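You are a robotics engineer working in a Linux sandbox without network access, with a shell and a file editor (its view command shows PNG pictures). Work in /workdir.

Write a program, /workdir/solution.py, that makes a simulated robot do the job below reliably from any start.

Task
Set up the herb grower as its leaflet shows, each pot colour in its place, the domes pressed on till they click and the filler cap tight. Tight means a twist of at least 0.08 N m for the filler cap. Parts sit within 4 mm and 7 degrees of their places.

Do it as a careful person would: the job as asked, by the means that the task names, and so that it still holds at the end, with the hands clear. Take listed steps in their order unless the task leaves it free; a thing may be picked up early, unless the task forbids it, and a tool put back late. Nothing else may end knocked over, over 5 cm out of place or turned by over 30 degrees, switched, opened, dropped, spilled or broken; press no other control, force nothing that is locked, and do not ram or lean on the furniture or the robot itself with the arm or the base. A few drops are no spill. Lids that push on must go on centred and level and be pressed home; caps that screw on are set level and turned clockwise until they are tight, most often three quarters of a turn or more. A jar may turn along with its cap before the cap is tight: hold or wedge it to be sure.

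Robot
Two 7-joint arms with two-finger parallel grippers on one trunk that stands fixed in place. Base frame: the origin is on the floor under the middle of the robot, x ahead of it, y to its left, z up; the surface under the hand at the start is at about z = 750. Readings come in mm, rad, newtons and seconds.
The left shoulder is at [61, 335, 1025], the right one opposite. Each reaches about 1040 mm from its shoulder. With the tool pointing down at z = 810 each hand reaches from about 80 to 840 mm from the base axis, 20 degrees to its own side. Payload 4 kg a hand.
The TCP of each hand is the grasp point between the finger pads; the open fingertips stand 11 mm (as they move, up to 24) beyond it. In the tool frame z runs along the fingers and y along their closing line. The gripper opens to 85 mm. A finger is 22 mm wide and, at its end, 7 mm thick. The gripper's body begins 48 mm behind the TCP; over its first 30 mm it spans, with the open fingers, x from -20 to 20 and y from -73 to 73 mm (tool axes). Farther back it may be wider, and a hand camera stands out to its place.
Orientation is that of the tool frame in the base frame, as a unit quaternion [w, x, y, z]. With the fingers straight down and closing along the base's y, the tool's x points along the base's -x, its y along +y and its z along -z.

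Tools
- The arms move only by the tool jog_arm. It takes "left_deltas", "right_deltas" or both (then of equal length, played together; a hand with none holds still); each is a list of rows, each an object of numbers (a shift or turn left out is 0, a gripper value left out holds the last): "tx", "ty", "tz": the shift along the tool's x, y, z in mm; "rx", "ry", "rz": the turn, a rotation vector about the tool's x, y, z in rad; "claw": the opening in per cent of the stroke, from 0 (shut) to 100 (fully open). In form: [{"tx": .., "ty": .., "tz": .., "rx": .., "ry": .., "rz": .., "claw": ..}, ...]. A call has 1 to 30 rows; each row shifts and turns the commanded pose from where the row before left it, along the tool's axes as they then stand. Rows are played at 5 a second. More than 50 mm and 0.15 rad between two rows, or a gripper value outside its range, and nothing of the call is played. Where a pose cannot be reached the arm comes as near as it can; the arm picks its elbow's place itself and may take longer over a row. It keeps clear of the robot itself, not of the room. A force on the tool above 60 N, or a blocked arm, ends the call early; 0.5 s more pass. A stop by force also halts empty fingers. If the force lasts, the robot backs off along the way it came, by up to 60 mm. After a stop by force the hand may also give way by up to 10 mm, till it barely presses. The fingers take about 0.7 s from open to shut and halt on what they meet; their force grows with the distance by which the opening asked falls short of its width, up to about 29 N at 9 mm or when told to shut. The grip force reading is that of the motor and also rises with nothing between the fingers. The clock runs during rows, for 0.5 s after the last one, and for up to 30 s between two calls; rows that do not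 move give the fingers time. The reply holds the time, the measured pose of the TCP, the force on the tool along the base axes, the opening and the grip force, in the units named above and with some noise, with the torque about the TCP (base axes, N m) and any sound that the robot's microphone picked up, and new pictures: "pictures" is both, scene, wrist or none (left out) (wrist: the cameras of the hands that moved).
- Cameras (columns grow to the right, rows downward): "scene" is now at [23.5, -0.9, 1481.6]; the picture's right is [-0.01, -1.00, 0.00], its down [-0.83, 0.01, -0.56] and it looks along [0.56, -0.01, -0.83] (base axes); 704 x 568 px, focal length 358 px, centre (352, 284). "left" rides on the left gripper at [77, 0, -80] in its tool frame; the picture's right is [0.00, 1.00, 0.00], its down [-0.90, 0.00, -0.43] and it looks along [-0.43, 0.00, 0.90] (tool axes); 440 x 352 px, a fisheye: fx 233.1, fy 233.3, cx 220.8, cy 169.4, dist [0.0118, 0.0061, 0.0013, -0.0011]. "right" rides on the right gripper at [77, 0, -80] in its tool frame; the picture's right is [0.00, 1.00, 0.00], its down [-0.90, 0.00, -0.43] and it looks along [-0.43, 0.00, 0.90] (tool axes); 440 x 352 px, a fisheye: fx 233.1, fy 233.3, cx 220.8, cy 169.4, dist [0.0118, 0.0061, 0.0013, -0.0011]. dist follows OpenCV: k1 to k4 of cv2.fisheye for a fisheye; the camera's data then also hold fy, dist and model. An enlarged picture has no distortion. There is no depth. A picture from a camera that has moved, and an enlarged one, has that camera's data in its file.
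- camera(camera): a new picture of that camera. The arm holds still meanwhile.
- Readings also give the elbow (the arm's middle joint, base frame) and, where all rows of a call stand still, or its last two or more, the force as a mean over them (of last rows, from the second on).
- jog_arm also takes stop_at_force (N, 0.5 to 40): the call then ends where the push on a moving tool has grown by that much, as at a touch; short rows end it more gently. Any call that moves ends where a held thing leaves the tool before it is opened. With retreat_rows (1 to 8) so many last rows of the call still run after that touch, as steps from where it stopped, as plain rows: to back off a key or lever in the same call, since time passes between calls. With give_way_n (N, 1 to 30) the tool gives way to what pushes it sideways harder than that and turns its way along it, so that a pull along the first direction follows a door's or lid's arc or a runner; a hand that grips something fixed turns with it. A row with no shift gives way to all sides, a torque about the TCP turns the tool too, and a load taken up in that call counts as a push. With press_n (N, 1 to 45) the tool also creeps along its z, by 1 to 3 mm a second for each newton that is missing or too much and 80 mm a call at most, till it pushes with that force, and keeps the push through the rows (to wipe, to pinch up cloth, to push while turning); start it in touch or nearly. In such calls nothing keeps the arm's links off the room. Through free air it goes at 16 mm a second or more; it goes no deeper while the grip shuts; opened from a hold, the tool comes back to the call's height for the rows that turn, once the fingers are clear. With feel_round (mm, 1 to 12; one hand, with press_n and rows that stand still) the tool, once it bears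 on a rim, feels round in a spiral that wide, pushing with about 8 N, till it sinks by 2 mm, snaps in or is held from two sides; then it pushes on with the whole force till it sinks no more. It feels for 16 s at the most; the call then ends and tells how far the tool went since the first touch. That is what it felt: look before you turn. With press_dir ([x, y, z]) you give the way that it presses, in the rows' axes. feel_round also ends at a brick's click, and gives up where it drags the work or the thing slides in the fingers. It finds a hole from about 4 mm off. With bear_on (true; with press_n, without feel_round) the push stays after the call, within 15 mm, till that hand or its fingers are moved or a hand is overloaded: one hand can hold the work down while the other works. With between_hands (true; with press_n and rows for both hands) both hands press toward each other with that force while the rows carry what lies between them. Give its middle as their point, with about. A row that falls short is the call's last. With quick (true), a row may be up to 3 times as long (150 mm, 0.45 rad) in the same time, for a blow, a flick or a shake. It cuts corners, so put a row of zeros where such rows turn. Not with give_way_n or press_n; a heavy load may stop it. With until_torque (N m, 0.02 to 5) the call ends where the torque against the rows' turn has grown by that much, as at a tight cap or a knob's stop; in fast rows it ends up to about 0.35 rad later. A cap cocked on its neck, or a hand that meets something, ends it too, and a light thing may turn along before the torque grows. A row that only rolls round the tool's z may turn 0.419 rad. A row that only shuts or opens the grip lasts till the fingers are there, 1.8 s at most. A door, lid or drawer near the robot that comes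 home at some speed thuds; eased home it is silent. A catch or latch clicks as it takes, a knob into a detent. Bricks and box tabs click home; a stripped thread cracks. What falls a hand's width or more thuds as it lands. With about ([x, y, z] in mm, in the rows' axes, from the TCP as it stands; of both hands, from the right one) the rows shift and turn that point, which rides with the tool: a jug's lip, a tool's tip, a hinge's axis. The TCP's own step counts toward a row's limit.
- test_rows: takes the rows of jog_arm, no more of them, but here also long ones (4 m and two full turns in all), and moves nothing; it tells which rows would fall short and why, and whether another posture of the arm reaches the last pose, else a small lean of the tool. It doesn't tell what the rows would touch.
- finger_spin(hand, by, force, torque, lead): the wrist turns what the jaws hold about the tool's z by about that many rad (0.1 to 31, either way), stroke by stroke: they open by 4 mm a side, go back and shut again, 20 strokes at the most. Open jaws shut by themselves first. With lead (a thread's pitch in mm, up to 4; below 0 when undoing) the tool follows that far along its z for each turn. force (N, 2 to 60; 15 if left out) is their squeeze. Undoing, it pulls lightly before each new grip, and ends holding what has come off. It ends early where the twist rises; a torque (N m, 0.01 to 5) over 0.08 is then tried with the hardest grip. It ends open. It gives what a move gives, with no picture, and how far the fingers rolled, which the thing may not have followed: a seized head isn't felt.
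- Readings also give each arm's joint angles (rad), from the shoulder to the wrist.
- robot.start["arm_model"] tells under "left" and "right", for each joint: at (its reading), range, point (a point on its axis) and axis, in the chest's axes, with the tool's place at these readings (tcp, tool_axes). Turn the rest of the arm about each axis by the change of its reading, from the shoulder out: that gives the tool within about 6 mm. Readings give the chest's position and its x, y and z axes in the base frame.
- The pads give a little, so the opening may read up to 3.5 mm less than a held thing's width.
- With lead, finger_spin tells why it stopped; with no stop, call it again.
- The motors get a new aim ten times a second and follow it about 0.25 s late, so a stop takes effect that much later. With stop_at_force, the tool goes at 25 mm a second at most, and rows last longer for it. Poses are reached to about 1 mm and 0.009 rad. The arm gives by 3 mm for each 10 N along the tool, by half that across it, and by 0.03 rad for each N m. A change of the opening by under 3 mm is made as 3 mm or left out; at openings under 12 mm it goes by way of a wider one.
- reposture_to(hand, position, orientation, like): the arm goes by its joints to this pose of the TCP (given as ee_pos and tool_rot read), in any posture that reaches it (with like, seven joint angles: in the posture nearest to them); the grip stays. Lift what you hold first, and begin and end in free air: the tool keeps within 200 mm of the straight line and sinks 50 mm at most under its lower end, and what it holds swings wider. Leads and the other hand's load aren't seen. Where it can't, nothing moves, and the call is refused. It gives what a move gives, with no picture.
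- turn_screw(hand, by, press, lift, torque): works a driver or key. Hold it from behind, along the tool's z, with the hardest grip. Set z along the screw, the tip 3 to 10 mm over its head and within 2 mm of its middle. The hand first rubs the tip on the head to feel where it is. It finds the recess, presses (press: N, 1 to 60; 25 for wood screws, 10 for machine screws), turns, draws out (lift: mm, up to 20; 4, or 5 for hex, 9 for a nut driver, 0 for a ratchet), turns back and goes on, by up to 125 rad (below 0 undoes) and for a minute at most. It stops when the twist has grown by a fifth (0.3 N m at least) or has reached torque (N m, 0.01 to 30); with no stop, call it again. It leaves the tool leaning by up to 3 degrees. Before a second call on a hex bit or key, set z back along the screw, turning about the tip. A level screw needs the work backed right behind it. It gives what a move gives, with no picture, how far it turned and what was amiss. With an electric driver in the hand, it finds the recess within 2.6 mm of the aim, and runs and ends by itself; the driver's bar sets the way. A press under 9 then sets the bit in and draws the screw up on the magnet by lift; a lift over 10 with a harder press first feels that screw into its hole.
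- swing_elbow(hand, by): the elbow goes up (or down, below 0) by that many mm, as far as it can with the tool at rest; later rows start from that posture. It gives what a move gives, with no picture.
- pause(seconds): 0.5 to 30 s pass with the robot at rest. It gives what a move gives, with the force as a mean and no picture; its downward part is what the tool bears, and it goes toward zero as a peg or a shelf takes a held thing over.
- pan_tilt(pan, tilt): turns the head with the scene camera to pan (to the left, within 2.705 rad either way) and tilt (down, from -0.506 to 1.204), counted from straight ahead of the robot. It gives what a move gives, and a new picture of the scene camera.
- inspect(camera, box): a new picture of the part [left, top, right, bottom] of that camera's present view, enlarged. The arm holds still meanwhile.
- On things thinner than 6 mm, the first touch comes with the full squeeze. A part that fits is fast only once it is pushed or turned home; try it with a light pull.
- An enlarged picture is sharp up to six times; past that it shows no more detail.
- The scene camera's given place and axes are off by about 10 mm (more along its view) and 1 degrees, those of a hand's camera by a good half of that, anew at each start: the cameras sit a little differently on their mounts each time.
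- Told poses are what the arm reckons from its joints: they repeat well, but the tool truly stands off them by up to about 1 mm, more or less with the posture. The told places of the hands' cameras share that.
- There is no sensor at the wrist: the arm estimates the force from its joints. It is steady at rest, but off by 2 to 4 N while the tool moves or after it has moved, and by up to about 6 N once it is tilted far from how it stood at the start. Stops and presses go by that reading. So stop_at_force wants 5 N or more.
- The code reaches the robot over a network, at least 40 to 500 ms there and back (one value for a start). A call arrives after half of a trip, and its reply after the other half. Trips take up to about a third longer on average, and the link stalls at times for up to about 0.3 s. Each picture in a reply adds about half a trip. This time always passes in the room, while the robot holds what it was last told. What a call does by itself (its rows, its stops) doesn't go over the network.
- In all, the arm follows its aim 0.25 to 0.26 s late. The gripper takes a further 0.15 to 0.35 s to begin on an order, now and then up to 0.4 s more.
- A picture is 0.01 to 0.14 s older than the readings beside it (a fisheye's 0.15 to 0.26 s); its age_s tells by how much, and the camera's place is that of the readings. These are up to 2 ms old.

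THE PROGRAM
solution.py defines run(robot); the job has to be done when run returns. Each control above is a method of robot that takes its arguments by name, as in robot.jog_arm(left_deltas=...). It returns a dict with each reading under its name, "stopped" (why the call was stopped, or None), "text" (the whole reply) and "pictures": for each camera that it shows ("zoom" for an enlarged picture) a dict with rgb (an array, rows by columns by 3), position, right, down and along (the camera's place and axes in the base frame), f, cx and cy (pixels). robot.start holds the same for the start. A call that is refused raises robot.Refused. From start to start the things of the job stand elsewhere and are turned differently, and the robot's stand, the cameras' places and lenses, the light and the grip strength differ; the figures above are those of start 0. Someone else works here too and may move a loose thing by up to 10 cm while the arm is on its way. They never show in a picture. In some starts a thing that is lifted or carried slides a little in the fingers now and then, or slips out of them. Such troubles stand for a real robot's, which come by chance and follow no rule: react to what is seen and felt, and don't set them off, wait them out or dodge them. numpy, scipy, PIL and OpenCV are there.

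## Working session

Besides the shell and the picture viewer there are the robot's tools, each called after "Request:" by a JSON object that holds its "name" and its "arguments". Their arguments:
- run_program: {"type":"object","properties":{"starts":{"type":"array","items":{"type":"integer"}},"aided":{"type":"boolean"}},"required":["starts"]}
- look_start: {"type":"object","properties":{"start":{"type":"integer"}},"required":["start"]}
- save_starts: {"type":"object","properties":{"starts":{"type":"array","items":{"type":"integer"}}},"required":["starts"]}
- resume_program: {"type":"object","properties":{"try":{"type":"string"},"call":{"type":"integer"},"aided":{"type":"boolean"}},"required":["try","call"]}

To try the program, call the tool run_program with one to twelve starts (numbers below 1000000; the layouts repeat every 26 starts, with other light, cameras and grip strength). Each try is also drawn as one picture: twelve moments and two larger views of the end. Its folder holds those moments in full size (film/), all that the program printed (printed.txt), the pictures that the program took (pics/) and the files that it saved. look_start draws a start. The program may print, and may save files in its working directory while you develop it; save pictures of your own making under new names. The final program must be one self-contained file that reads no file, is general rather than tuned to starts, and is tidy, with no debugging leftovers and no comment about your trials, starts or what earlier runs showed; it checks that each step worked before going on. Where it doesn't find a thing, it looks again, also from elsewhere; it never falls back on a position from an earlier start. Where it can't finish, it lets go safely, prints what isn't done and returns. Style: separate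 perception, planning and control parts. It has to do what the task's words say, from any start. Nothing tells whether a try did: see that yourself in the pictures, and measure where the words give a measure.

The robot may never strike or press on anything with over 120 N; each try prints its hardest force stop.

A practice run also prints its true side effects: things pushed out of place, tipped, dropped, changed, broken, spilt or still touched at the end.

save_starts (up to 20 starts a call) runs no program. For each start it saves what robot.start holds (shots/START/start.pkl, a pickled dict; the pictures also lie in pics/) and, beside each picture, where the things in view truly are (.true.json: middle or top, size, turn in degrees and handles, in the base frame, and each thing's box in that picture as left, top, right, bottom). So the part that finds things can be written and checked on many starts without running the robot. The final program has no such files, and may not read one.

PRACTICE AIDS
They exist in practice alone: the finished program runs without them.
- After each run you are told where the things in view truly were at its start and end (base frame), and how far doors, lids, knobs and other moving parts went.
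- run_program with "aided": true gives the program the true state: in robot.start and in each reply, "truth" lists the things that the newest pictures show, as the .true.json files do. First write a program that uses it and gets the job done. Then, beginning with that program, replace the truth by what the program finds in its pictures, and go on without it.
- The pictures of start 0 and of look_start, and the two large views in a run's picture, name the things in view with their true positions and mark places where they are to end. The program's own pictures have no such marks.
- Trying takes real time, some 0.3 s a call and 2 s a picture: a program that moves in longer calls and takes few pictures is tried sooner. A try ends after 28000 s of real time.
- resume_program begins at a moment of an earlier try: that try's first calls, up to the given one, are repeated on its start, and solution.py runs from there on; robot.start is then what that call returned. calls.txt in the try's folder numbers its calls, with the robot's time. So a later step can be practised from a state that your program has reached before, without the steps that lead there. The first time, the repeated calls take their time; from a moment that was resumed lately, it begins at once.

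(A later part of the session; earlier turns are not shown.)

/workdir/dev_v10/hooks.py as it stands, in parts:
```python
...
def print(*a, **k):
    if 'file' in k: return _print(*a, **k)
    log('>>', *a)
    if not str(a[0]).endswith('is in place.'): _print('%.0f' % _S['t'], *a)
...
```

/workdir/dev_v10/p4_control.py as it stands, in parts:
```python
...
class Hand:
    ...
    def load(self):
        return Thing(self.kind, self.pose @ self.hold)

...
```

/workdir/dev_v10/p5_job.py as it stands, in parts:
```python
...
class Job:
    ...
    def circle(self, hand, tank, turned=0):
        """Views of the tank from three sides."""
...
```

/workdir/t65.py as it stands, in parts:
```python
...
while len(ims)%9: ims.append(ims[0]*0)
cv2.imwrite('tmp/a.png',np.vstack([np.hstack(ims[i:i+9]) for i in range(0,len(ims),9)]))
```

```bash
cd /workdir && cat dev/p3_planning.py
```

```text
# ======================================================================================
# Planning
# ======================================================================================

SHOULDER = np.array([60.0, 330.0, 1025.0])      # the left one; the right arm is the left one's mirror image
UPPER_ARM, FOREARM, WRIST_TO_TCP = 420.8, 314.4, 309.5
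JOINT_LIMITS = np.array([3.05, 2.2, 3.05, 2.53, 3.05, 2.04, 3.05])
DOWN = np.diag([1.0, -1.0, -1.0])
TILTS = np.arange(-60, 61, 5) * DEG
CRAMPED = 30.0                                  # the cost of reaching into room that no view has shown to be free


def pointing(yaw, tilt=0.0):
    """A tool orientation with the camera toward `yaw`, and the fingers swung from straight down toward it."""
    return turn(Z * yaw) @ turn(-Y * tilt) @ DOWN


def posture(side, pose):
    """The joint angles for a tool pose with the elbow up and a little out, and the wrist's place from the shoulder."""
    mirror = np.array([1, side, 1])
    R = pose.R * mirror * mirror[:, None]
    wrist = pose.p * mirror - WRIST_TO_TCP * R[:, 2] - SHOULDER
    span, line = min(length(wrist), UPPER_ARM + FOREARM - 1), unit(wrist)
    along = (span ** 2 + UPPER_ARM ** 2 - FOREARM ** 2) / (2 * span)
    up = turn(-line * 20 * DEG) @ unit(Z - line * line[2])
    elbow = line * along + up * np.sqrt(max(0.0, UPPER_ARM ** 2 - along ** 2))
    q1, q2 = -bearing(elbow), angle_between(elbow, Z)
    upper = turn(-Z * q1) @ turn(Y * q2)
    forearm = upper.T @ (line * span - elbow)
    q3, q4 = bearing(forearm), angle_between(forearm, Z)
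    rest = (upper @ turn(Z * q3) @ turn(Y * q4)).T @ R @ np.diag([-1, -1, 1])
    return np.array([q1, q2, q3, q4, bearing(rest[:, 2]), angle_between(rest[:, 2], Z),
                     np.arctan2(rest[2, 1], -rest[2, 0])]), wrist


def strain(side, pose):
    """How awkward a tool pose is for an arm; infinite out of its reach."""
    joints, wrist = posture(side, pose)
    span, spare = length(wrist), (JOINT_LIMITS - abs(joints))[[1, 3, 5, 6]]
    if span > 712 or spare.min() < 0.08 or wrist[0] < 90:
        return np.inf
    return float(1.5 * ramp(span, 660, 712) + ramp(spare, 0.5, 0.08).sum() + ramp(wrist[0], 220, 90)
                 + 0.6 * ramp(abs(joints[4]), 1.2, 2.4) + 0.6 * ramp(joints[5], 0.5, 0.1)
                 + 0.1 * abs(joints[6]) + ramp(-wrist[1], 200, 700))


class Relief:
    """The heights of what the hand has to keep clear of."""

    def __init__(self, bench, but=None):
        self._things = paint(bench.things(but))
        self._all = np.maximum(self._things, bench.clutter)
        self._grown = {(0, False): self._things}

    def depth(self, points, margin, clutter=True):
        """How far some points have to rise to be above all that is within `margin` of them sideways."""
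        if (margin, clutter) not in self._grown:
            self._grown[margin, clutter] = cv2.dilate(self._all if clutter else self._things, disc(margin / CELL))
        cells = np.clip(np.round((points[:, :2] - MAP_CORNER) / CELL).astype(int), 0, np.array(MAP_SHAPE) - 1)
        return float((self._grown[margin, clutter][cells[:, 0], cells[:, 1]] - points[:, 2]).max())

    def crowding(self, points):
        """The cost of the hand's being this near to things; infinite where it would touch a known one."""
        if self.depth(points, 2, clutter=False) > 0:
            return np.inf
        return float(sum(weight * ramp(self.depth(points, margin), 0, 6)
                         for margin, weight in ((2, CRAMPED), (6, 2), (14, 0.7))))


# ---- Grasps ----------------------------------------------------------------------------

def stances(thing, grip):
    """The yaws of the tool that suit a grip, each with the point that the fingers then go to."""
    point, axis = thing.pose(grip.point), thing.pose.R[:, 2]
    if grip.axis is None and abs(axis[2]) > 0.99:
        return [(yaw, point) for yaw in np.arange(0, 360, 15) * DEG]
    closing = np.cross(axis, Z) if grip.axis is None else thing.pose.R @ grip.axis
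    if abs(closing[2]) > 0.4:
        return []
    play = plate((-10 * DEG, 0, 10 * DEG), (-6, 0, 6), 0) if grip.axis is Z else np.zeros((1, 3))
    return [(bearing(closing) + quarter + askew, point + aside * unit(np.cross(closing, Z)))
            for quarter in (-np.pi / 2, np.pi / 2) for askew, aside, _ in play]


def rough_grips(thing):
    """Grips on a part from any side; it may turn in them, so they only do for getting it out of a corner."""
    grips = []
    for yaw in np.arange(0, 180, 15) * DEG:
        aside, closing, _ = turn(-Z * yaw) @ thing.pose.R
        width = 2 * np.ceil(np.ptp(thing.kind.points @ closing) / 2)
        grips += [Grip(thing.kind.middle + shift * aside, width, 9, closing, False, least=10) for shift in (-7, 0, 7)]
    return grips


def grasps(thing, grips):
    """The tool poses at which a part can be taken where it lies, each with its grip; they lean as a flat part does."""
    slant = Pose().moved(np.r_[0, 0, 0, thing.slant], thing.middle)
    thing = Thing(thing.kind, slant.inverse() @ thing.pose)
    for grip in grips:
        height = thing.pose(grip.point)[2]
        lowest = max(height - grip.depth, thing.bottom + 1.5)
        for yaw, point in stances(thing, grip) if height > thing.middle[2] - 13 else ():
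            for tilt in TILTS:
                R = pointing(yaw, tilt)
                tip = point + 10 * R[:, 2]
                tip[2] = lowest + 11 * abs(np.sin(tilt))
                yield grip, slant @ Pose(tip - tip_reach(grip.width) * R[:, 2], R)


def sight_cost(tool, kind, tip):
    """The cost of a held part's tip being hard to see: behind the fingers, out of the picture, or seen end on."""
    eye = tool @ CAMERA
    _, down, ahead = eye.inverse()(tip)
    below = np.arctan2(down, ahead)
    return float(6 * ramp(below, 18 * DEG, 28 * DEG) + 4 * ramp(-below, 26 * DEG, 40 * DEG)
                 + (kind.height / 110) ** 4 * ramp(angle_between(eye.p - tip, Z), 20 * DEG, 8 * DEG))


def hides_mouth(tool, seat):
    """Whether a part, held as by the tool at its seat, hides the seat's mouth even when it is drawn well back."""
    by = Z * (seat.entry + 25) - 45 * unit(tool.R[:, 0] * (1, 1, 0))
    eye, corners = tool.shifted(by) @ CAMERA, seat.mouth_corners
    _, down, ahead = eye.inverse()(corners).T
    return np.all((abs(down) > 1.3 * ahead) | Thing(seat.kind, seat.pose.shifted(by)).hides(eye.p, corners))


def lean(tool):
    return angle_between(tool.R[:, 2], -Z)


def spin(side, tool):
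    """How far the hand is turned about its fingers from having its camera on the side away from the shoulder."""
    camera = turn_onto(tool.R[:, 2], -Z) @ tool.R[:, 0]
    return wrap(bearing(camera) - bearing(tool.p - SHOULDER * (1, side, 1)))


class Plan:
    """How one hand takes a part and brings it to a seat."""

    def __init__(self, side, grip, pick, gap, origin, seat, symmetry, drop, cost):
        self.side, self.grip, self.pick, self.seat = side, grip, pick, seat
        self.origin = origin                    # the pose in which the part lies
        self.gap = gap                          # the opening on the way down to the part
        self.symmetry = symmetry                # which of the part's equivalent poses it ends in
        self.drop = drop                        # how far above its seat it is let go
        self.cost = cost


RELEASE = 11.0                                  # how much wider than a part the fingers open to leave it


def plan_picks(thing, grips, relief, others, sides=(1, -1), failed=()):
    """The ways to take a part, as (cost, side, grip, tool pose, opening), the best first.

    The open fingers have to clear the relief, and the shut ones that of the other things.
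    """
    picks = []
    for grip, tool in grasps(thing, grips):
        strains = {side: strain(side, tool) for side in sides}
        if min(strains.values()) == np.inf or others.depth(tool(hand_skin(grip.width, grip.width)), 0, False) > 0:
            continue
        gaps = [min(STROKE, grip.width + spare) for spare in (44 if thing.leans else 26, 12)]
        crowding, gap = min((relief.crowding(tool(hand_skin(gap, grip.width))) + extra, gap)
                            for gap, extra in zip(gaps, (0, 0.4)))
        for side in sides:
            if crowding + strains[side] < np.inf:
                cost = (strains[side] + strain(side, tool.shifted(Z * 90))) / 2 + crowding
                off_middle = abs(tool.R[:, 0] @ (thing.pose(grip.point) - thing.middle))
                cost += 3 * sum(side == plan.side and length(tool.p - plan.pick.p) < 25
                                and length(turn_vector(tool.R @ plan.pick.R.T)) < 35 * DEG for plan in failed)
                picks.append((cost + 1.2 * lean(tool) + off_middle / 60, side, grip, tool, gap))
    return sorted((pick for pick in picks if pick[0] < np.inf), key=lambda pick: pick[0])


def placing_cost(side, grip, tool, seat, relief):
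    """The cost of bringing a part to its seat with the tool ending thus, and the height to let it go at."""
    hover = tool.shifted(Z * (seat.entry + 25))
    cost = (strain(side, tool) + strain(side, hover)) / 2
    if cost == np.inf or seat.push and (not grip.firm or seat.kind is CAP and lean(tool) > 3 * DEG):
        return np.inf, 0.0
    points = tool(hand_skin(grip.width + RELEASE, grip.width))
    drop = max(0.0, relief.depth(points, 2, clutter=False) + (1.5 if seat.drop else 0.01))
    if drop > seat.drop + 0.5:
        return np.inf, 0.0
    if seat.carrier:
        cost += sight_cost(tool, seat.kind, seat.pose.p) + 2.5 * hides_mouth(tool, seat)
    return cost + relief.crowding(points + Z * drop) + (0.03 if seat.carrier else 0.12) * drop, drop


def plan_move(thing, seat, picks, relief):
    """The best of some picks from which a part can be brought to a seat; None if there is none."""
    best, placings = None, {}
    for pick_cost, side, grip, pick, gap in picks:
        if best and pick_cost >= best.cost:
            break
        hold = thing.pose.inverse() @ pick
        for symmetry in thing.kind.symmetries:
            tool = seat.pose @ symmetry @ hold
            if lean(tool) > 66 * DEG:
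                continue
            key = (side, grip, tuple(np.round(tool.p)), tuple(np.round(tool.R, 1).flat))
            if key not in placings:
                placings[key] = placing_cost(side, grip, tool, seat, relief)
            cost, drop = placings[key]
            cost += pick_cost + 0.6 * lean(tool) + 0.1 * abs(spin(side, tool) - spin(side, pick))
            if cost < (best.cost if best else np.inf):
                best = Plan(side, grip, pick, gap, thing.pose, seat, symmetry, drop, cost)
    return best


def free_spots(thing, attitude, relief, middle_y):
    """Roomy poses on the near part of the table to put a part down in, the handiest first."""
    kind, spots = thing.kind, []
    for yaw in [0.0] if kind.is_round and attitude[2, 2] > 0.9 else np.arange(0, 360, 30) * DEG:
        for x in np.arange(380, 701, 40):
            for y in np.arange(-400, 401, 40) + middle_y:
                pose = resting(kind, attitude, yaw, (x, y), TABLE)
                points = pose(kind.skin) * (1, 1, 0) + Z * (TABLE + 1)
                if points[:, 0].min() > 340 and abs(points[:, 1] - middle_y).max() < 440 and relief.depth(points, 14) < 0:
                    spots.append((length(thing.middle[:2] - (x, y)) + 250 * (relief.depth(points, 40) > 0), pose))
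    return [pose for _, pose in sorted(spots, key=lambda spot: spot[0])]


def onward_cost(thing, seat, relief):
    """The cost of taking a part on to its seat from where it is put down, be it by standing it up first."""
    kind, picks = thing.kind, plan_picks(thing, thing.kind.grips, relief, relief)
    direct = plan_move(thing, seat, picks, relief)
    if direct or thing.upright or not kind.is_round:
        return direct.cost if direct else 15
    standing = plan_move(thing, Seat(kind, None, resting(kind, np.eye(3), 0, thing.middle, TABLE), drop=15), picks, relief)
    return min(standing.cost + 2, 15) if standing else 15


def plan_detour(thing, attitude, seat, picks, relief, middle_y):
    """The best way to put a part down in an attitude, for a second grasp to take it on: its total cost, and its plan."""
    best, tried = (np.inf, None), []
    drop = 0 if attitude is thing.kind.rests[0] and thing.kind is not CAP else 15
    for pose in free_spots(thing, attitude, relief, middle_y):
        if any(length(pose.p - other.p) < 110 and np.allclose(pose.R, other.R) for other in tried):
            continue
        tried.append(pose)
        first = plan_move(thing, Seat(thing.kind, None, pose, drop=drop), picks, relief)
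        if first:
            cost = first.cost / 2 + onward_cost(Thing(thing.kind, pose), seat, relief) + 1
            best = min(best, (cost, first), key=lambda way: way[0])
        if best[0] < 3 + len(tried) * (0.7 if thing.kind.is_round else 0.1) or len(tried) > (70 if best[1] else 24):
            break
    return best


def plan_aside(thing, bench, failed, sides):
    """A plan that only takes a part out of the way, to a roomy spot well off; None if there is none."""
    kind, relief = thing.kind, Relief(bench, but=thing)
    picks = plan_picks(thing, kind.grips + kind.spare_grips, Relief(bench), relief, sides, failed)
    spots = [pose for pose in free_spots(thing, thing.pose.R, relief, bench.tank.middle[1])
             if length(pose.p - thing.pose.p) > 140]
    return next(filter(None, (plan_move(thing, Seat(kind, None, pose), picks, relief) for pose in spots[:30])), None)


def plan_part(thing, seat, bench, put_down_before, failed, sides=(1, -1)):
    """A plan that brings a part to its seat, or else to a spot where it lies better; None if there is none."""
    if thing.kind is not seat.kind:
        return plan_aside(thing, bench, failed, sides)
    kind, relief, best = thing.kind, Relief(bench, but=thing), (np.inf, None)
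    for grips in (kind.grips, kind.spare_grips):
        picks = plan_picks(thing, grips, Relief(bench), relief, sides, failed)
        direct = plan_move(thing, seat, picks, relief)
        if direct and direct.cost < (CRAMPED if put_down_before else 4.5):
            return direct
        if direct and direct.cost < best[0]:
            best = direct.cost, direct
        for attitude in kind.rests[:2 if kind.is_round else 1]:
            if picks and picks[0][0] / 2 + 2 < best[0]:
                best = min(best, plan_detour(thing, attitude, seat, picks, relief, bench.tank.middle[1]),
                           key=lambda way: way[0])
            if best[0] < 9:
                return best[1]
    if best[0] >= CRAMPED / 2 and kind.is_round:
        picks = plan_picks(thing, rough_grips(thing), Relief(bench), relief, sides, failed)
        cost, plan = plan_detour(thing, thing.pose.R, seat, picks, relief, bench.tank.middle[1])
        best = min(best, (cost + 6, plan), key=lambda way: way[0])
    return best[1]


# ---- Routes ----------------------------------------------------------------------------

CRUISE = TABLE + 95                             # an empty hand keeps above any part, known or not


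def turned_between(side, start, goal, share):
    """The orientation part way between two tool poses, such that the wrist never turns the wrong way round."""
    swings = [turn_onto(-Z, pose.R[:, 2]) for pose in (start, goal)]
    yaws = [spin(side, pose) + bearing(pose.p - SHOULDER * (1, side, 1)) for pose in (start, goal)]
    swing = turn((1 - share) * turn_vector(swings[0]) + share * turn_vector(swings[1]))
    return swing @ pointing((1 - share) * yaws[0] + share * yaws[1])


def track(side, start, goal, vias):
    """Tool poses from start to goal by way of some places; the tool turns on the longest leg."""
    corners = [start.p[:2], *vias, goal.p[:2]]
    legs = [length(b - a) for a, b in zip(corners, corners[1:])]
    turning = abs(spin(side, goal) - spin(side, start)) + angle_between(start.R[:, 2], goal.R[:, 2])
    poses, longest = [start], int(np.argmax(legs))
    for index, (a, b) in enumerate(zip(corners, corners[1:])):
        steps = int(np.ceil(max(legs[index] / 20, turning / 0.15 if index == longest else 0, 0.1)))
        for share in np.arange(1, steps + 1) / steps:
            R = turned_between(side, start, goal, share if index == longest else float(index > longest))
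            poses.append(Pose((*(a + share * (b - a)), 0), R))
    return poses


def arch(heights):
    """The lowest course over some heights that rises and falls only once, and not too steeply."""
    steps = abs(np.arange(len(heights)) - np.arange(len(heights))[:, None])
    heights = (heights - 30 * np.maximum(steps - 1, 0)).max(1)
    return np.minimum(np.maximum.accumulate(heights), np.maximum.accumulate(heights[::-1])[::-1])


def plan_route(side, start, goal, points, relief, low=False):
    """Tool poses that lead up, across and down, with the points of the hand and its load clear of everything.

    A low route follows what is on the table, so that a load has not far to fall.
    """
    routes = []
    for limit in (np.inf, 680, 560):
        vias = [np.array([limit, end.p[1]]) for end in (start, goal) if end.p[0] > limit + 20]
        if limit < np.inf and not vias:
            continue
        poses = track(side, start, goal, vias)
        needed = 20 + np.array([pose.p[2] + relief.depth(pose(points), 14, clutter=min(
            length((pose.p - end.p)[:2]) for end in (start, goal)) > 30) for pose in poses])
        if low:
            heights = arch(np.r_[start.p[2], needed, goal.p[2]])[1:-1]
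        else:
            cruise = CRUISE - min((points @ pose.R[2]).min() for pose in poses) if len(poses) > 4 else 0
            heights = np.linspace(*(max(end.p[2], cruise, *needed) for end in (start, goal)), len(poses))
        poses = [Pose((*pose.p[:2], z), pose.R) for pose, z in zip(poses, heights)]
        cost = heights.mean() + 3 * len(poses) + 100 * sum(strain(side, pose) == np.inf for pose in poses)
        routes.append((cost, poses + [goal]))
    return min(routes, key=lambda route: route[0])[1]


def plan_approach(side, pose, points, relief):
    """Where to feel one's way to a tool pose from, if that is close to things: from above it, or else from the front."""
    starts, rise = [], 0.0
    for back in range(0, 81, 10):
        drawn = pose.shifted(-X * back)
        rise = max(rise, relief.depth(drawn(points), 2, clutter=False) + 8)
        starts.append(drawn.shifted(Z * max(rise, relief.depth(drawn(points), 2) + 8)))
    return next((start for start in starts if strain(side, start) < np.inf), starts[0])


def hover_pose(goal, load, seat, points, relief):
    """A tool pose over a seat, drawn back from the camera's side until the seat shows past the held part."""
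    width = np.ptp(seat.mouth_corners, axis=0).max()
    mouth = seat.pose.p + lathe([(min(20, width / 2), seat.entry)], sides=12)
    back = -unit(goal.R[:, 0] * (1, 1, 0))
    for shift in (0, 15, 30, 45):
        rise = max(relief.depth(goal(points) + back * share * shift, 4) for share in (0, 0.5, 1))
        by = Z * max(seat.entry + 25, rise + 14) + back * shift
        hidden = Thing(load.kind, load.pose.shifted(by)).hides((goal.shifted(by) @ CAMERA).p, mouth).mean()
        if hidden < (0.1 if load.kind is LAMP else 0.45):
            break
    return goal.shifted(by)


def offsets(goal, radius):
    """Level shifts of this length all round a goal, first those along the line of sight, which is judged worst."""
    ahead = radius * unit(goal.R[:, 0] * (1, 1, 0))
    angles = np.linspace(0, np.pi, int(np.ceil(1.7 * radius)), endpoint=False)
    return [sign * turn(Z * angle) @ ahead for angle in angles for sign in (-1, 1)] or [ahead]


def viewpoint(R, point, distance):
    """The tool pose of this orientation whose camera has a point straight ahead at this distance."""
    return Pose(point - R @ CAMERA((0, 0, distance)), R)


def plan_view(side, point, wanted, distance, bench, taken=()):
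    """A safe tool pose in reach from which a point is in plain sight, in an orientation near the wanted one.

    It sees the point from another side than the views already taken.
    """
    relief, options = Relief(bench), []
    ring = point + lathe([(12, -8), (12, 12)], sides=6)
    covers = [thing for thing in bench.things() if 30 < length(thing.middle - point) < 200 and thing.top > point[2]]
    for R in [wanted] + [pointing(yaw * DEG, tilt * DEG) for yaw in range(0, 360, 30) for tilt in (0, 12, 25, 40, 55)]:
        pose = viewpoint(R, point, distance)
        rise = max(0.0, relief.depth(pose(hand_skin(STROKE, STROKE)), 14) + 20)
        pose = pose.shifted(Z * rise)
        cost = strain(side, pose) + length(turn_vector(R @ wanted.T)) + rise / 40
        if cost < np.inf:
            eye = (pose @ CAMERA).p
            hidden = np.any([thing.hides(eye, ring) for thing in covers] + [np.zeros(len(ring))], axis=0).mean()
            cost += sum(4 * ramp(angle_between(eye - point, view.eye().p - point), 40 * DEG, 10 * DEG) for view in taken)
            options.append((cost + 6 * hidden + 3 * ramp(angle_between(eye - point, Z), 35 * DEG, 70 * DEG), pose))
    return min(options, key=lambda option: option[0], default=(0, None))[1]
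```

```bash
cd /workdir && grep -n "class Bench" dev/p2_perception.py; sed -n '/^class Bench/,$p' dev/p2_perception.py
```

```text
655:class Bench:
class Bench:
    """What is known of the table: the grower so far, the loose parts, and the heights of all else."""

    def __init__(self, tank):
        self.tank = tank
        self.built = [tank]
        self.loose = []
        self.doubts = []                        # the sightings that a close look did not bear out
        self.clutter = np.full(MAP_SHAPE, TABLE, np.float32)

    def things(self, but=None):
        return [thing for thing in self.built + self.loose if thing is not but]

    def credit(self, thing):
        """How far a sighting is trusted: less where one came to nothing, and less far out among the other things."""
        doubts = sum(doubt.kind is thing.kind and length(doubt.middle - thing.middle) < 40 for doubt in self.doubts)
        return thing.score - 0.15 * doubts - 0.2 * ramp(abs(thing.middle[1] - self.tank.middle[1]), 560, 620)

    def left(self, kind):
        """How many parts of a kind are not yet mounted."""
        return kind.count - sum(thing.kind is kind for thing in self.built)

    def parts(self, kind):
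        """The loose parts of a kind; of more sightings than the kit has parts, the surest ones."""
        seen = [thing for thing in self.loose if thing.kind is kind and self.credit(thing) > 0.42]
        return sorted(seen, key=self.credit, reverse=True)[:self.left(kind)]

    def sure_parts(self, kind):
        return [thing for thing in self.parts(kind) if self.credit(thing) > SURE]

    def neighbours(self, kind):
        """The small loose parts that stand close to one of this kind, the closest first."""
        def distance(thing):
            return min((length(thing.middle - part.middle) for part in self.parts(kind)), default=np.inf)

        near = [thing for other in KINDS if other.is_round and other is not kind for thing in self.sure_parts(other)]
        return sorted((thing for thing in near if distance(thing) < 60 + kind.size / 2), key=distance)

    def accounts_for_all(self, held):
        """Whether the place of every part is known, but for one of this kind in the hand."""
        return all(self.left(kind) - len(self.parts(kind)) <= (kind is held) for kind in KINDS if kind is not RACK)

    def move_grower(self, old, new):
        """Slides and turns the whole grower on the table, such that one of its parts goes from one pose to another."""
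        twist = np.r_[(new.p - old.p)[:2], 0, 0, 0, bearing(new.R @ old.R[0])]
        for thing in self.built:
            thing.pose = thing.pose.moved(twist, old.p)

    def shows_grower(self, view, covers):
        """Whether a view shows the grower where it is taken to be."""
        base = self.built[:2][-1]
        return fit([view], Thing(base.kind.seated, base.pose), (2, 2, 0, 0, 0, 0.01), 4.0, covers=covers)[1] > 0.7

    def track_grower(self, view, added=(), far=False):
        """Follows the grower, with some parts just added, to where a view shows it; tells whether it does show it."""
        things = [*self.built, *added]
        base, covers = things[:2][-1], things[2:]
        thing = Thing(base.kind.seated, base.pose)
        pose, quality = fit([view], thing, (2, 2, 0, 0, 0, 0.01), 4.0, covers=covers)
        if quality <= 0.7 or far:
            reach, step = (112, 4) if far else (24, 2)
            pose, quality = seek(view, thing, reach, step, np.arange(-15, 16) * step * DEG / 2, covers)
        if quality > 0.7:
            self.move_grower(base.pose, pose)
        return quality > 0.7

    def floor(self, thing):
        """The height of what a thing stands on."""
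        if thing.bottom > TABLE + TANK_RIM:
            return self.built[:2][-1].pose.p[2] + DECK_TOP
        for rack in self.parts(RACK):
            if thing.kind.is_round and rack.depth_of(np.r_[thing.middle[:2], TABLE + RACK_PLATE / 2]) > 0:
                return TABLE + RACK_PLATE
        return TABLE

    def _judge(self, views, thing, shown=0.7):
        """Fits a thing anew to the views that show it well, and scores it; None if there are none."""
        views = [view for view in views if share_shown(view, thing, self.built) > shown]
        if not views:
            return None
        pose, edges = fit_resting(views, thing, 5.0, self.built)
        thing = Thing(thing.kind, orient_cap(views, pose) if thing.kind is CAP else pose)
        colour = np.mean([colour_match(view, thing, self.built) for view in views])
        thing.score = (edges + colour) / 2 - 0.06 * (abs(thing.pose.R[2] - thing.kind.rests[0][2]).max() > 0.3)
        return thing

    def _recheck(self, views, thing):
        """A known thing as some views show it now; a glimpse at the border only tells that it is still there."""
        seen = self._judge(views, thing)
        central = any(view.holds(view.project(thing.middle), 0.2 * view.shape[0]) for view in views)
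        return seen if seen and (central or seen.score < 0.4) else thing

    def _is_mounted(self, thing):
        """Whether a sighting is in the very place of a part of the grower."""
        return any(length(thing.middle - part.middle) < 8 for part in self.built)

    def notice(self, views):
        """Brings the loose things up to date with what some views show."""
        covers = solids_of(self.built)
        for kind in filter(self.left, KINDS):
            sightings = [self._recheck(views, thing) for thing in self.loose if thing.kind is kind]
            for view in views:
                for thing in Finder(view, kind, TABLE, covers).find():
                    if not any(other.score > 0.7 and length(thing.middle - other.middle) < 8 for other in sightings):
                        thing.pose = thing.pose.shifted(Z * (self.floor(thing) - TABLE))
                        seen = self._judge(views, thing)
                        if seen and not any(overlap(seen, part) for part in self.built):
                            sightings.append(seen)
            others = [thing for thing in self.loose if thing.kind is not kind]
            self.loose = []
            for thing in sorted(others + sightings, key=lambda thing: (thing.leans, thing.score), reverse=True):
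                if (thing.score > 0.5 and thing.middle[0] > 260 and not self._is_mounted(thing)
                        and not any(overlap(thing, other) for other in self.loose)):
                    self.loose.append(thing)
        self.clutter[paint(self.sure_things(), 12) > TABLE] = TABLE

    def spot_on_deck(self, views, kind):
        """A part, roughly placed, where views of the deck show its colour and no mounted part accounts for that."""
        places = self.built[1].pose(box(np.arange(-80, 81, 4), np.arange(-124, 125, 4), DECK_TOP + np.arange(0, 41, 5)))
        alike, votes = solids_of(thing for thing in self.built if thing.kind is kind), []
        for view in views:
            scale = view.scale(places.mean(0))
            like = view.likeness(Thing(kind, Pose(places[0])).colour) * ~view.cover(alike, 3 * scale)
            votes.append(sample(cv2.GaussianBlur(like, (0, 0), 6 * scale), view.project(places)[None])[0])
        votes = np.mean(votes, axis=0)
        return Thing(kind, Pose(places[votes.argmax()] - kind.middle)) if votes.max() > 0.4 else None

    def _rests_near(self, thing):
        """The ways for a part to rest flat on what is under it that are near to its pose."""
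        kind, axis, floor = thing.kind, thing.pose.R[:, 2], self.floor(thing)
        if kind.is_round:
            attitudes = [turn(Z * bearing(axis)) @ rest for rest in kind.rests[:2] + [turn(Y * np.pi)]]
        else:
            attitudes = [turn(-thing.slant) @ thing.pose.R]
        return [Thing(kind, resting(kind, R, 0, thing.middle, floor)) for R in attitudes
                if angle_between(axis, R[:, 2]) < 15 * DEG and thing.bottom < floor + 10]

    def _is_propped(self, thing):
        """Whether something known touches a part, so that it may well be askew; it may dip into the grower's hollows."""
        points = thing.pose(thing.kind.skin)
        touched = any(-3 < other.depth_of(points).max() < (np.inf if other in self.built else 4) for other in self.things()
                      if other in self.built or other.kind is not thing.kind or length(other.middle - thing.middle) > 20)
        return touched and thing.bottom > TABLE - 3

    def study(self, views, thing):
        """Replaces a part by what views from several sides show of it; gives None if they don't bear it out."""
        kind, options = thing.kind, []
        self.loose = [other for other in self.loose if other is not thing]
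        free = [Thing(kind, pose) for pose in (fit_free if kind.is_round else fit_leaning)(views, thing, self.built)]
        flat = [rest for guess in free + [thing] for rest in self._rests_near(guess)]
        askew = [guess for guess in free if self._is_propped(guess) or abs(guess.bottom - TABLE) < 3]
        for guess in flat + askew:
            seen = self._judge(views, guess, 0.4)
            if seen and not self._is_mounted(seen):
                options.append((seen.score - (0 if guess in flat else 0.04 if self._is_propped(guess) else 0.12), seen))
        merit, seen = max(options, key=lambda option: option[0], default=(0, None))
        if merit < SURE - 0.04:
            self.doubts.append(thing)
            return None
        self.loose = [other for other in self.loose if other.score > 0.8 and other.kind is not kind
                      or not overlap(seen, other)] + [seen]
        return seen

    def sure_things(self):
        return self.built + [thing for kind in KINDS for thing in self.sure_parts(kind)]

    def carve(self, views):
        """Maps the unknown things: they stand where no view sees the table, as high as no view sees past them."""
        known = solids_of(self.sure_things())
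        cells = np.stack(np.meshgrid(*(np.arange(1, n, 2) for n in MAP_SHAPE), indexing='ij'), -1) * CELL + MAP_CORNER
        heights, seen = np.full(cells.shape[:2], TALLEST, np.float32), np.zeros(cells.shape[:2], bool)
        for view in views:
            other = ~((view.likeness('wood') > 0.4) | view.cover(known, 5))
            other = cv2.morphologyEx(other.astype(np.uint8), cv2.MORPH_OPEN, disc(2))
            other = cv2.morphologyEx(other, cv2.MORPH_CLOSE, disc(10)).astype(np.float32)
            blind = view.blind.astype(np.float32)
            for height in (0, 160, 200, 240, 280):
                pixels = view.project(np.dstack([cells, np.full(heights.shape, TABLE + max(height, 4))]))
                shown = view.holds(pixels) & (sample(blind, pixels) < 0.5)
                heights[shown & (sample(other, pixels) < 0.5) & (heights > height)] = height
                seen |= shown & (height == 0)
        table = np.zeros(heights.shape, np.uint8)
        fill(table, np.argwhere(cv2.erode((heights == 0).astype(np.uint8), disc(4)))[:, ::-1])
        heights[~(seen & (table > 0)) & (cells[..., 0] < self.tank.middle[0] + 200)] = 0
        heights = cv2.morphologyEx(heights, cv2.MORPH_OPEN, disc(1))
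        self.clutter = TABLE + cv2.resize(heights, MAP_SHAPE[::-1], interpolation=cv2.INTER_NEAREST)
```

```bash
cd /workdir && sed -n 1,330p dev/p2_perception.py
```

```text
# ======================================================================================
# Perception
# ======================================================================================

def disc(radius):
    size = 2 * max(1, int(round(radius))) + 1
    return cv2.getStructuringElement(cv2.MORPH_ELLIPSE, (size, size))


def log_colour(rgb):
    """Brightness, red over green and blue over green, as logarithms."""
    value = np.log(cv2.GaussianBlur(rgb.astype(np.float32), (0, 0), 0.8) + 6)
    return np.stack([value.mean(-1), value[..., 0] - value[..., 1], value[..., 2] - value[..., 1]], -1)


def fill(mask, pixels, value=1):
    """Paints the convex hull of some pixels."""
    hull = cv2.convexHull(np.round(np.clip(pixels, -1e4, 1e4) * 16).astype(np.int32))
    cv2.fillConvexPoly(mask, hull, value, cv2.LINE_8, 4)


def sample(image, pixels):
    pixels = pixels.astype(np.float32)
    return cv2.remap(image, pixels[..., 0], pixels[..., 1], cv2.INTER_LINEAR, borderMode=cv2.BORDER_REPLICATE)


class Camera:
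    """What has been learnt about one camera: its colour cast and how it sits off its told place."""

    def __init__(self, name):
        self.name = name
        self.wood = np.zeros(3)                 # the table top's log colour, the reference for all other colours
        self.mount = np.zeros(6)

    def learn_wood(self, views):
        """Takes the commonest colour of the near part of the table in some views for that of the wood."""
        spots = box(np.arange(380, 780, 6), np.arange(-450, 451, 6), (TABLE,))
        colours = np.vstack([sample(view.colour, view.project(spots)[None])[0, view.shows(spots)] for view in views])
        alike = np.all(abs(colours - np.median(colours, axis=0)) < (0.45, 0.1, 0.12), axis=1)
        self.wood = np.median(colours[alike], axis=0) + (0.03, 0, 0)


class View:
    """A picture without distortion, with the place that it was taken from."""

    def __init__(self, picture, camera, fingers):
        u, _, v = np.linalg.svd(np.array([picture['right'], picture['down'], picture['along']]).T)
        self.told = Pose(picture['position'], u @ v)
        self.camera = camera
        self.f = picture['f']
        self.centre = np.array([picture['cx'], picture['cy']]) - 0.5
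        self.rgb = cv2.GaussianBlur(picture['rgb'].astype(np.float32), (0, 0), 0.6)
        self.colour = log_colour(picture['rgb'])
        self.shape = self.rgb.shape[:2]
        self.grain = float(np.median(np.linalg.norm(np.gradient(self.rgb, axis=1), axis=-1)))
        self.fingers = fingers                  # solids of the hand that stand in the view
        self._likeness = {}

    @property
    def blind(self):
        return self.cover(self.fingers, self.f / 90)

    def eye(self, mount=None):
        mount = self.camera.mount if mount is None else mount
        return self.told @ Pose(mount[:3], turn(mount[3:]))

    def project(self, points, mount=None):
        local = self.eye(mount).inverse()(points)
        return local[..., :2] / np.maximum(local[..., 2:], 5) * self.f + self.centre

    def unproject(self, pixel, z):
        eye = self.eye()
        ray = eye.R @ np.r_[(np.asarray(pixel) - self.centre) / self.f, 1]
        return eye.p + ray * (z - eye.p[2]) / min(ray[2], -1e-3)

    def scale(self, point):
        """Pixels per mm at a point."""
        return self.f / max(20.0, self.eye().inverse()(point)[2])

    @property
    def table_scale(self):
        return self.scale(self.unproject(np.array(self.shape[::-1]) / 2, TABLE + 25))

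    def holds(self, pixels, margin=0):
        return np.all((pixels >= margin) & (pixels <= np.array(self.shape[::-1]) - 1 - margin), axis=-1)

    def cover(self, solids, grow=0):
        """The mask of the pixels that some solids cover."""
        mask = np.zeros(self.shape, np.uint8)
        for solid in solids:
            fill(mask, self.project(solid))
        return (cv2.dilate(mask, disc(grow)) if grow else mask) > 0

    def shows(self, points, covers=()):
        """Which points are in the picture, behind neither the fingers nor any of some things."""
        eye, pixels = self.eye(), self.project(points)
        shown = self.holds(pixels, 4) & (eye.inverse()(points)[:, 2] > 20)
        shown[shown] = ~self.blind[tuple(np.round(pixels[shown]).astype(int).T[::-1])]
        for cover in covers:
            rays = unit(points[shown] - eye.p)
            if np.any(np.linalg.norm(np.cross(rays, cover.middle - eye.p), axis=1) < 0.8 * cover.kind.size):
                shown[shown] = ~cover.hides(eye.p, points[shown])
        return shown

    def likeness(self, colour):
        """For each pixel, from 0 to 1, how much it looks like this colour."""
        if colour not in self._likeness:
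            self._likeness[colour] = self._compute_likeness(colour).astype(np.float32)
        return self._likeness[colour]

    def _compute_likeness(self, colour):
        light, red, blue = np.moveaxis(self.colour - self.camera.wood, -1, 0)
        plain = ramp(red, 0.1, 0.05) * ramp(red, -0.3, -0.2) * ramp(blue, 0.55, 0.42)
        if colour == 'green':
            return ramp(red, -0.18, -0.32) * ramp(blue, 0.35, 0.2)
        if colour == 'yellow':
            return ramp(blue, -0.2, -0.4) * ramp(red, -0.15, -0.05) * ramp(red, 0.42, 0.3)
        if colour == 'purple':
            return ramp(blue, 0.45, 0.65) * ramp(red, 0.02, 0.14)
        if colour == 'orange':
            in_glare = ramp(light, -0.45, -0.3) * ramp(red, 0.22, 0.32) * ramp(blue, -0.4, -0.3) * ramp(blue, 0.05, -0.05)
            return np.maximum(in_glare, ramp(red, 0.28, 0.42) * ramp(blue + 0.4 * red, 0.02, -0.1))
        if colour == 'red':
            return ramp(red, 0.35, 0.6) * ramp(blue + 0.4 * red, -0.05, 0.1) * ramp(blue, 0.55, 0.4)
        if colour == 'peat':
            return (ramp(red, 0.04, 0.09) * ramp(red, 0.45, 0.33) * ramp(light, -0.05, -0.25)
                    * ramp(blue, -0.42, -0.28) * ramp(blue, 0.3, 0.18))
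        if colour == 'brown':
            peat = self.likeness('peat')
            sprout = np.maximum(ramp(red + blue, -0.08, -0.16), ramp(light, -0.6, -0.75) * ramp(blue, 0.1, 0.05))
            near_peat = cv2.dilate(cv2.erode(peat, disc(1)), disc(7 * self.table_scale))
            return np.maximum(peat, sprout * ramp(red, 0.14, 0.1) * near_peat)
        if colour == 'dark':
            return plain * ramp(blue, 0.08, 0.16) * ramp(light, -0.25, -0.45)
        if colour == 'grey':
            return plain * ramp(blue, 0.11, 0.18) * ramp(light, -0.5, -0.3)
        if colour == 'wood':
            return (ramp(red, -0.13, -0.08) * ramp(red, 0.4, 0.3) * ramp(light + ramp(red, 0.1, 0.2), -0.75, -0.6)
                    * ramp(blue, -0.3, -0.2) * ramp(blue - 0.1 * ramp(light, -0.1, 0.1) - 0.3 * np.maximum(red, 0), 0.08, 0.05))
        return plain * ramp(light, -0.7, -0.45) * ramp(self._narrow(blue), 0.04, 0.12)

    def _narrow(self, channel):
        """What stands out of a channel over no more than a dome's width: not glare, nor large grey things."""
        radius = 26 * self.table_scale
        step = max(1, int(radius / 8))
        small = cv2.resize(np.maximum(channel, -0.02), None, fx=1 / step, fy=1 / step, interpolation=cv2.INTER_AREA)
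        broad = cv2.morphologyEx(small, cv2.MORPH_OPEN, disc(radius / step))
        return channel - cv2.resize(broad, self.shape[::-1])


# ---- Fitting a shape to the edges in pictures ----------------------------------------------

def contour(view, pose, solid, spacing=4.0):
    """Points of a convex solid along its outline in a view, with the outward directions in the picture."""
    pixels = view.project(pose(solid))
    order = cv2.convexHull(pixels.astype(np.float32), returnPoints=False)[:, 0]
    start, end = order, np.roll(order, -1)
    sides = pixels[end] - pixels[start]
    lengths = np.linalg.norm(sides, axis=1) + 1e-9
    ends = np.cumsum(lengths)
    along = np.linspace(0, ends[-1], int(np.clip(ends[-1] / spacing, 16, 240)), endpoint=False)
    side = np.searchsorted(ends, along, 'right')
    share = 1 - (ends[side] - along) / lengths[side]
    points = solid[start[side]] + share[:, None] * (solid[end[side]] - solid[start[side]])
    normals = unit(sides[side][:, ::-1] * (1, -1))
    normals *= np.sign(np.sum(normals * (view.project(pose(points)) - pixels[order].mean(0)), axis=1))[:, None]
    return points, normals


def depth_inside(pixels, corners):
    """How many pixels deep some pixels lie inside the convex hull of the corners."""
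    hull = cv2.convexHull(corners.astype(np.float32))
    return np.array([cv2.pointPolygonTest(hull, (float(u), float(v)), True) for u, v in pixels])


def outline(view, kind, pose):
    """The points of a part that make edges from a view's standpoint, with their outward directions."""
    found, marks = [], kind.marks_at(pose)
    for index, mark in enumerate(marks):
        points, normals = contour(view, pose, mark)
        pixels = view.project(pose(points))
        flat = np.ptp(mark[:, 2]) == 0
        covers = kind.solids[index + 1:len(marks)] if flat else marks[:index] + marks[index + 1:]
        keep = np.ones(len(points), bool)
        for cover in covers:
            keep &= depth_inside(pixels, view.project(pose(cover))) < -1
        found.append((points[keep], normals[keep]))
    for upper, lower in kind.holes:
        for edge, other in [(upper, lower)] if upper is lower else [(upper, lower), (lower, upper)]:
            points, normals = contour(view, pose, edge)
            keep = depth_inside(view.project(pose(points)), view.project(pose(other))) > -0.05
            found.append((points[keep], -normals[keep]))
    for ring in kind.rings if view.scale(pose.p) > 3 else ():
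        points, normals = contour(view, pose, ring)
        keep = np.sum(points[:, :2] * (pose.inverse()(view.eye().p) - points)[:, :2], axis=1) > 0
        found.append((points[keep], normals[keep]))
    return [np.vstack(column) for column in zip(*found)]


def share_shown(view, thing, covers=()):
    """The share of a part's outline that is in sight in a view."""
    if view.eye().inverse()(thing.middle)[2] < 30 or not view.holds(view.project(thing.middle), -300):
        return 0.0
    return view.shows(thing.pose(outline(view, thing.kind, thing.pose)[0]), covers).mean()


class Edges:
    """The edges found in one view near where a part's outline is expected."""

    def __init__(self, view, kind, pose, covers, reach):
        self.view = view
        points, normals = outline(view, kind, pose)
        shown = view.shows(pose(points), covers)
        points, normals = points[shown], normals[shown]
        self.expected = len(points)
        if not self.expected:
            self.points, self.normals, self.pixels = points, normals, normals
            return
        pixels = view.project(pose(points))
        span = int(np.ceil(2 * reach))
        steps = np.arange(-span - 5, span + 6) / 2
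        lines = pixels[:, None] + normals[:, None] * steps[None, :, None]
        along = normals[:, None, ::-1] * (1.5, -1.5)
        slope = np.gradient(sum(sample(view.rgb, lines + along * side) for side in (-1, 0, 1)) / 3, 0.5, axis=1)
        strength, weight, least = np.linalg.norm(slope, axis=-1) / np.sqrt(3), 1, max(1.8, view.grain)
        if kind.shading:
            strength = np.maximum(0, -kind.shading * slope[..., 2 if kind.shading > 0 else 1])
        elif kind.shading == 0 or kind.rings and view.scale(pose.p) > 3:
            least = max(0.9, view.grain)
        else:
            like = sample(view.likeness(kind.colour), lines)
            weight = (0.1 + np.roll(like, 4, axis=1)) * (1 - 0.8 * np.roll(like, -4, axis=1))
        peak = (strength >= np.roll(strength, 1, axis=1)) & (strength >= np.roll(strength, -1, axis=1))
        merit = (np.sqrt(strength) * weight * peak * np.exp(-0.5 * (steps / reach) ** 2))[:, 5:-5]
        rows, best = np.arange(len(points)), merit.argmax(1) + 5
        before, at, after = (strength[rows, best + shift] for shift in (-1, 0, 1))
        offset = steps[best] + 0.25 * (before - after) / np.minimum(before - 2 * at + after, -1e-6)
        keep = (merit.max(1) > 0) & (at > least)
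        self.points, self.normals = points[keep], normals[keep]
        self.pixels = (pixels + normals * offset[:, None])[keep]

    def misses(self, pose, mount=None):
        """How far, in pixels, the outline at this pose lies off the found edges."""
        return np.sum((self.view.project(pose(self.points), mount) - self.pixels) * self.normals, axis=1)


def robust_solve(misses, start, sigma, tolerance):
    """The parameters that best remove the misses, disregarding outliers, held near zero by their sigmas."""
    x = start.copy()
    for _ in range(4):
        now = misses(x)
        slopes = np.array([(misses(x + step) - now) / 0.01 for step in np.diag(sigma * 0.01)]).T
        weighted = slopes.T * (0.5 / (1 + (now / tolerance) ** 2) ** 2)
        x -= sigma * np.linalg.solve(weighted @ slopes + np.eye(len(x)), weighted @ now + x / sigma)
    return x


def agreement(edges, poses):
    """The share of the expected outline that has an edge right on it, with the part at its pose for each view."""
    hits = sum(np.sum(abs(e.misses(pose)) < max(1.0, 0.35 * e.view.scale(pose.p))) for e, pose in zip(edges, poses))
    return hits / max(20, sum(e.expected for e in edges))


def fit(views, thing, sigma, reach=5.0, axes=np.eye(3), pivot=None, covers=()):
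    """The pose at which a part's outline lies on the edges in some views, and how well it does.

    `sigma` tells how far the part may be off along and about the axes; `covers` are things that may hide it.
    Several close views may each see it up to a millimetre off, since the arm's place is known no better.
    """
    slack = len(views) > 1 and min(view.scale(thing.middle) for view in views) > 1.2
    sigma = np.r_[np.maximum(sigma, 1e-5), np.full(3 * len(views) * slack, 0.3)]
    pivot = thing.middle if pivot is None else pivot

    def posed(x):
        return thing.pose.moved(np.r_[axes @ x[:3], axes @ x[3:6]], pivot)

    def as_seen(x):
        pose = posed(x)
        return [pose.shifted(np.tanh(shift)) for shift in x[6:].reshape(-1, 3)] if slack else [pose] * len(views)

    def misses(x):
        return np.concatenate([e.misses(pose) for e, pose in zip(edges, as_seen(x))])

    x = np.zeros(len(sigma))
    for share in (1, 0.6, 0.3, 0.15, 0.1):
        reaches = [max(2.0, share * reach * view.scale(thing.middle)) for view in views]
        edges = [Edges(view, thing.kind, pose, covers, r) for view, pose, r in zip(views, as_seen(x), reaches)]
        x = robust_solve(misses, x, sigma, max(reaches) / 2.5)
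    return posed(x), agreement(edges, as_seen(x))


class Scanner:
    """Scores poses of a part by how much of its outline they put within about `step` mm of edges in a view."""

    def __init__(self, view, thing, step, covers=()):
        self.view = view
        self.blur = max(1.0, 0.5 * step * view.scale(thing.middle))
        image = np.log(cv2.GaussianBlur(view.rgb, (0, 0), self.blur) + 20)
        across, down = (cv2.Sobel(image, cv2.CV_32F, *order, ksize=1) * self.blur for order in ((1, 0), (0, 1)))
        self.tensor = np.dstack([(across * across).sum(-1), 2 * (across * down).sum(-1), (down * down).sum(-1)])
        self.unknown = (view.blind | view.cover(covers, 3)).astype(np.float32)

    def scores(self, thing, twists, pivot, samples=200):
        """The score of the part as each of some twists about a pivot moves it."""
        points, normals = outline(self.view, thing.kind, thing.pose)
        points, normals = (rows[::len(points) // samples + 1] for rows in (thing.pose(points), normals))
        weights = np.c_[normals[:, 0] ** 2, normals.prod(1), normals[:, 1] ** 2]
        like, aside = self.view.likeness(thing.kind.colour), 2.5 * self.blur * normals
        scores = []
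        for batch in np.array_split(twists, len(twists) // 2000 + 1):
            turns = Rotation.from_rotvec(batch[:, 3:]).as_matrix()
            pixels = self.view.project((points - pivot) @ turns.transpose(0, 2, 1) + pivot + batch[:, None, :3])
            tensors = sample(self.tensor, pixels)
            score = (np.sum(tensors * weights, axis=-1) / (tensors[..., 0] + tensors[..., 2] + 0.03 ** 2)) ** 2
            if thing.kind.shading != 0 and not thing.kind.rings:
                score += 0.5 * (sample(like, pixels - aside) - sample(like, pixels + aside))
            scores.append(np.where(self.view.holds(pixels) & (sample(self.unknown, pixels) < 0.5), score, 0.3).mean(1))
        return np.concatenate(scores)


def seek(view, thing, reach, step, yaws=(0.0,), covers=()):
    """Like `fit`, for a part that may have slid this far on its support and turned by one of some yaws.

    The quality allows for the camera's being a little nearer or farther than it is taken to be.
    """
    shifts = np.arange(-reach, reach + step / 2, step)
    places = box(shifts, shifts, yaws)
    twists = np.c_[places[:, :2], np.zeros((len(places), 3)), places[:, 2]]
```

```bash
cd /workdir && python3 - <<'E'
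import json,glob,numpy as np,cv2
fs=sorted(glob.glob('runs/036_start150/pics/*_zoom.json'))
print(len(fs)); print(json.load(open(fs[-1])))
P=np.array([232,-367,768.])
ims=[]
for f in fs:
    j=json.load(open(f)); n=int(f.split('/')[-1][:3])
    if n<500: continue
    d=P-np.array(j['position']); z=d@np.array(j['along'])
    u=j['cx']+j['f']*(d@np.array(j['right']))/z; v=j['cy']+j['f']*(d@np.array(j['down']))/z
    im=cv2.imread(f[:-5]+'.png')
    if z>0 and 0<u<im.shape[1] and 0<v<im.shape[0]:
        print(n,np.round(j['position']),round(u),round(v),im.shape)
        cv2.circle(im,(int(u),int(v)),40,(0,0,255),2); cv2.putText(im,str(n),(10,40),0,1.4,(0,0,255),3)
        ims.append(cv2.resize(im,(420,420)))
ims=ims[:9]
while len(ims)%3: ims.append(np.zeros_like(ims[0]))
cv2.imwrite('tmp/a.png',np.vstack([np.hstack(ims[i:i+3]) for i in range(0,len(ims),3)]))
E
```

```text
176
{'position': [549.2, -727.1, 1151.4], 'right': [-0.8665, -0.4991, 0.0022], 'down': [-0.4855, 0.8439, 0.2287], 'along': [-0.1159, 0.1972, -0.9735], 'f': 451.3, 'cx': 219.8, 'cy': 219.8, 'age_s': 0.181}
502 [ 467. -500. 1255.] 128 375 (440, 440, 3)
511 [ 466. -211. 1255.] 328 376 (440, 440, 3)
532 [ 467. -369. 1255.] 218 376 (440, 440, 3)
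541 [ 466.  -80. 1255.] 414 376 (440, 440, 3)
582 [ 466. -499. 1256.] 130 377 (440, 440, 3)
591 [ 466. -209. 1254.] 327 376 (440, 440, 3)
612 [ 466. -370. 1256.] 219 377 (440, 440, 3)
621 [ 466.  -79. 1255.] 414 376 (440, 440, 3)
664 [ 466. -499. 1255.] 129 376 (440, 440, 3)
673 [ 466. -209. 1254.] 327 378 (440, 440, 3)
694 [ 466. -370. 1256.] 218 376 (440, 440, 3)
703 [ 466.  -80. 1254.] 416 378 (440, 440, 3)
744 [ 466. -500. 1256.] 130 376 (440, 440, 3)
753 [ 466. -210. 1255.] 326 375 (440, 440, 3)
```

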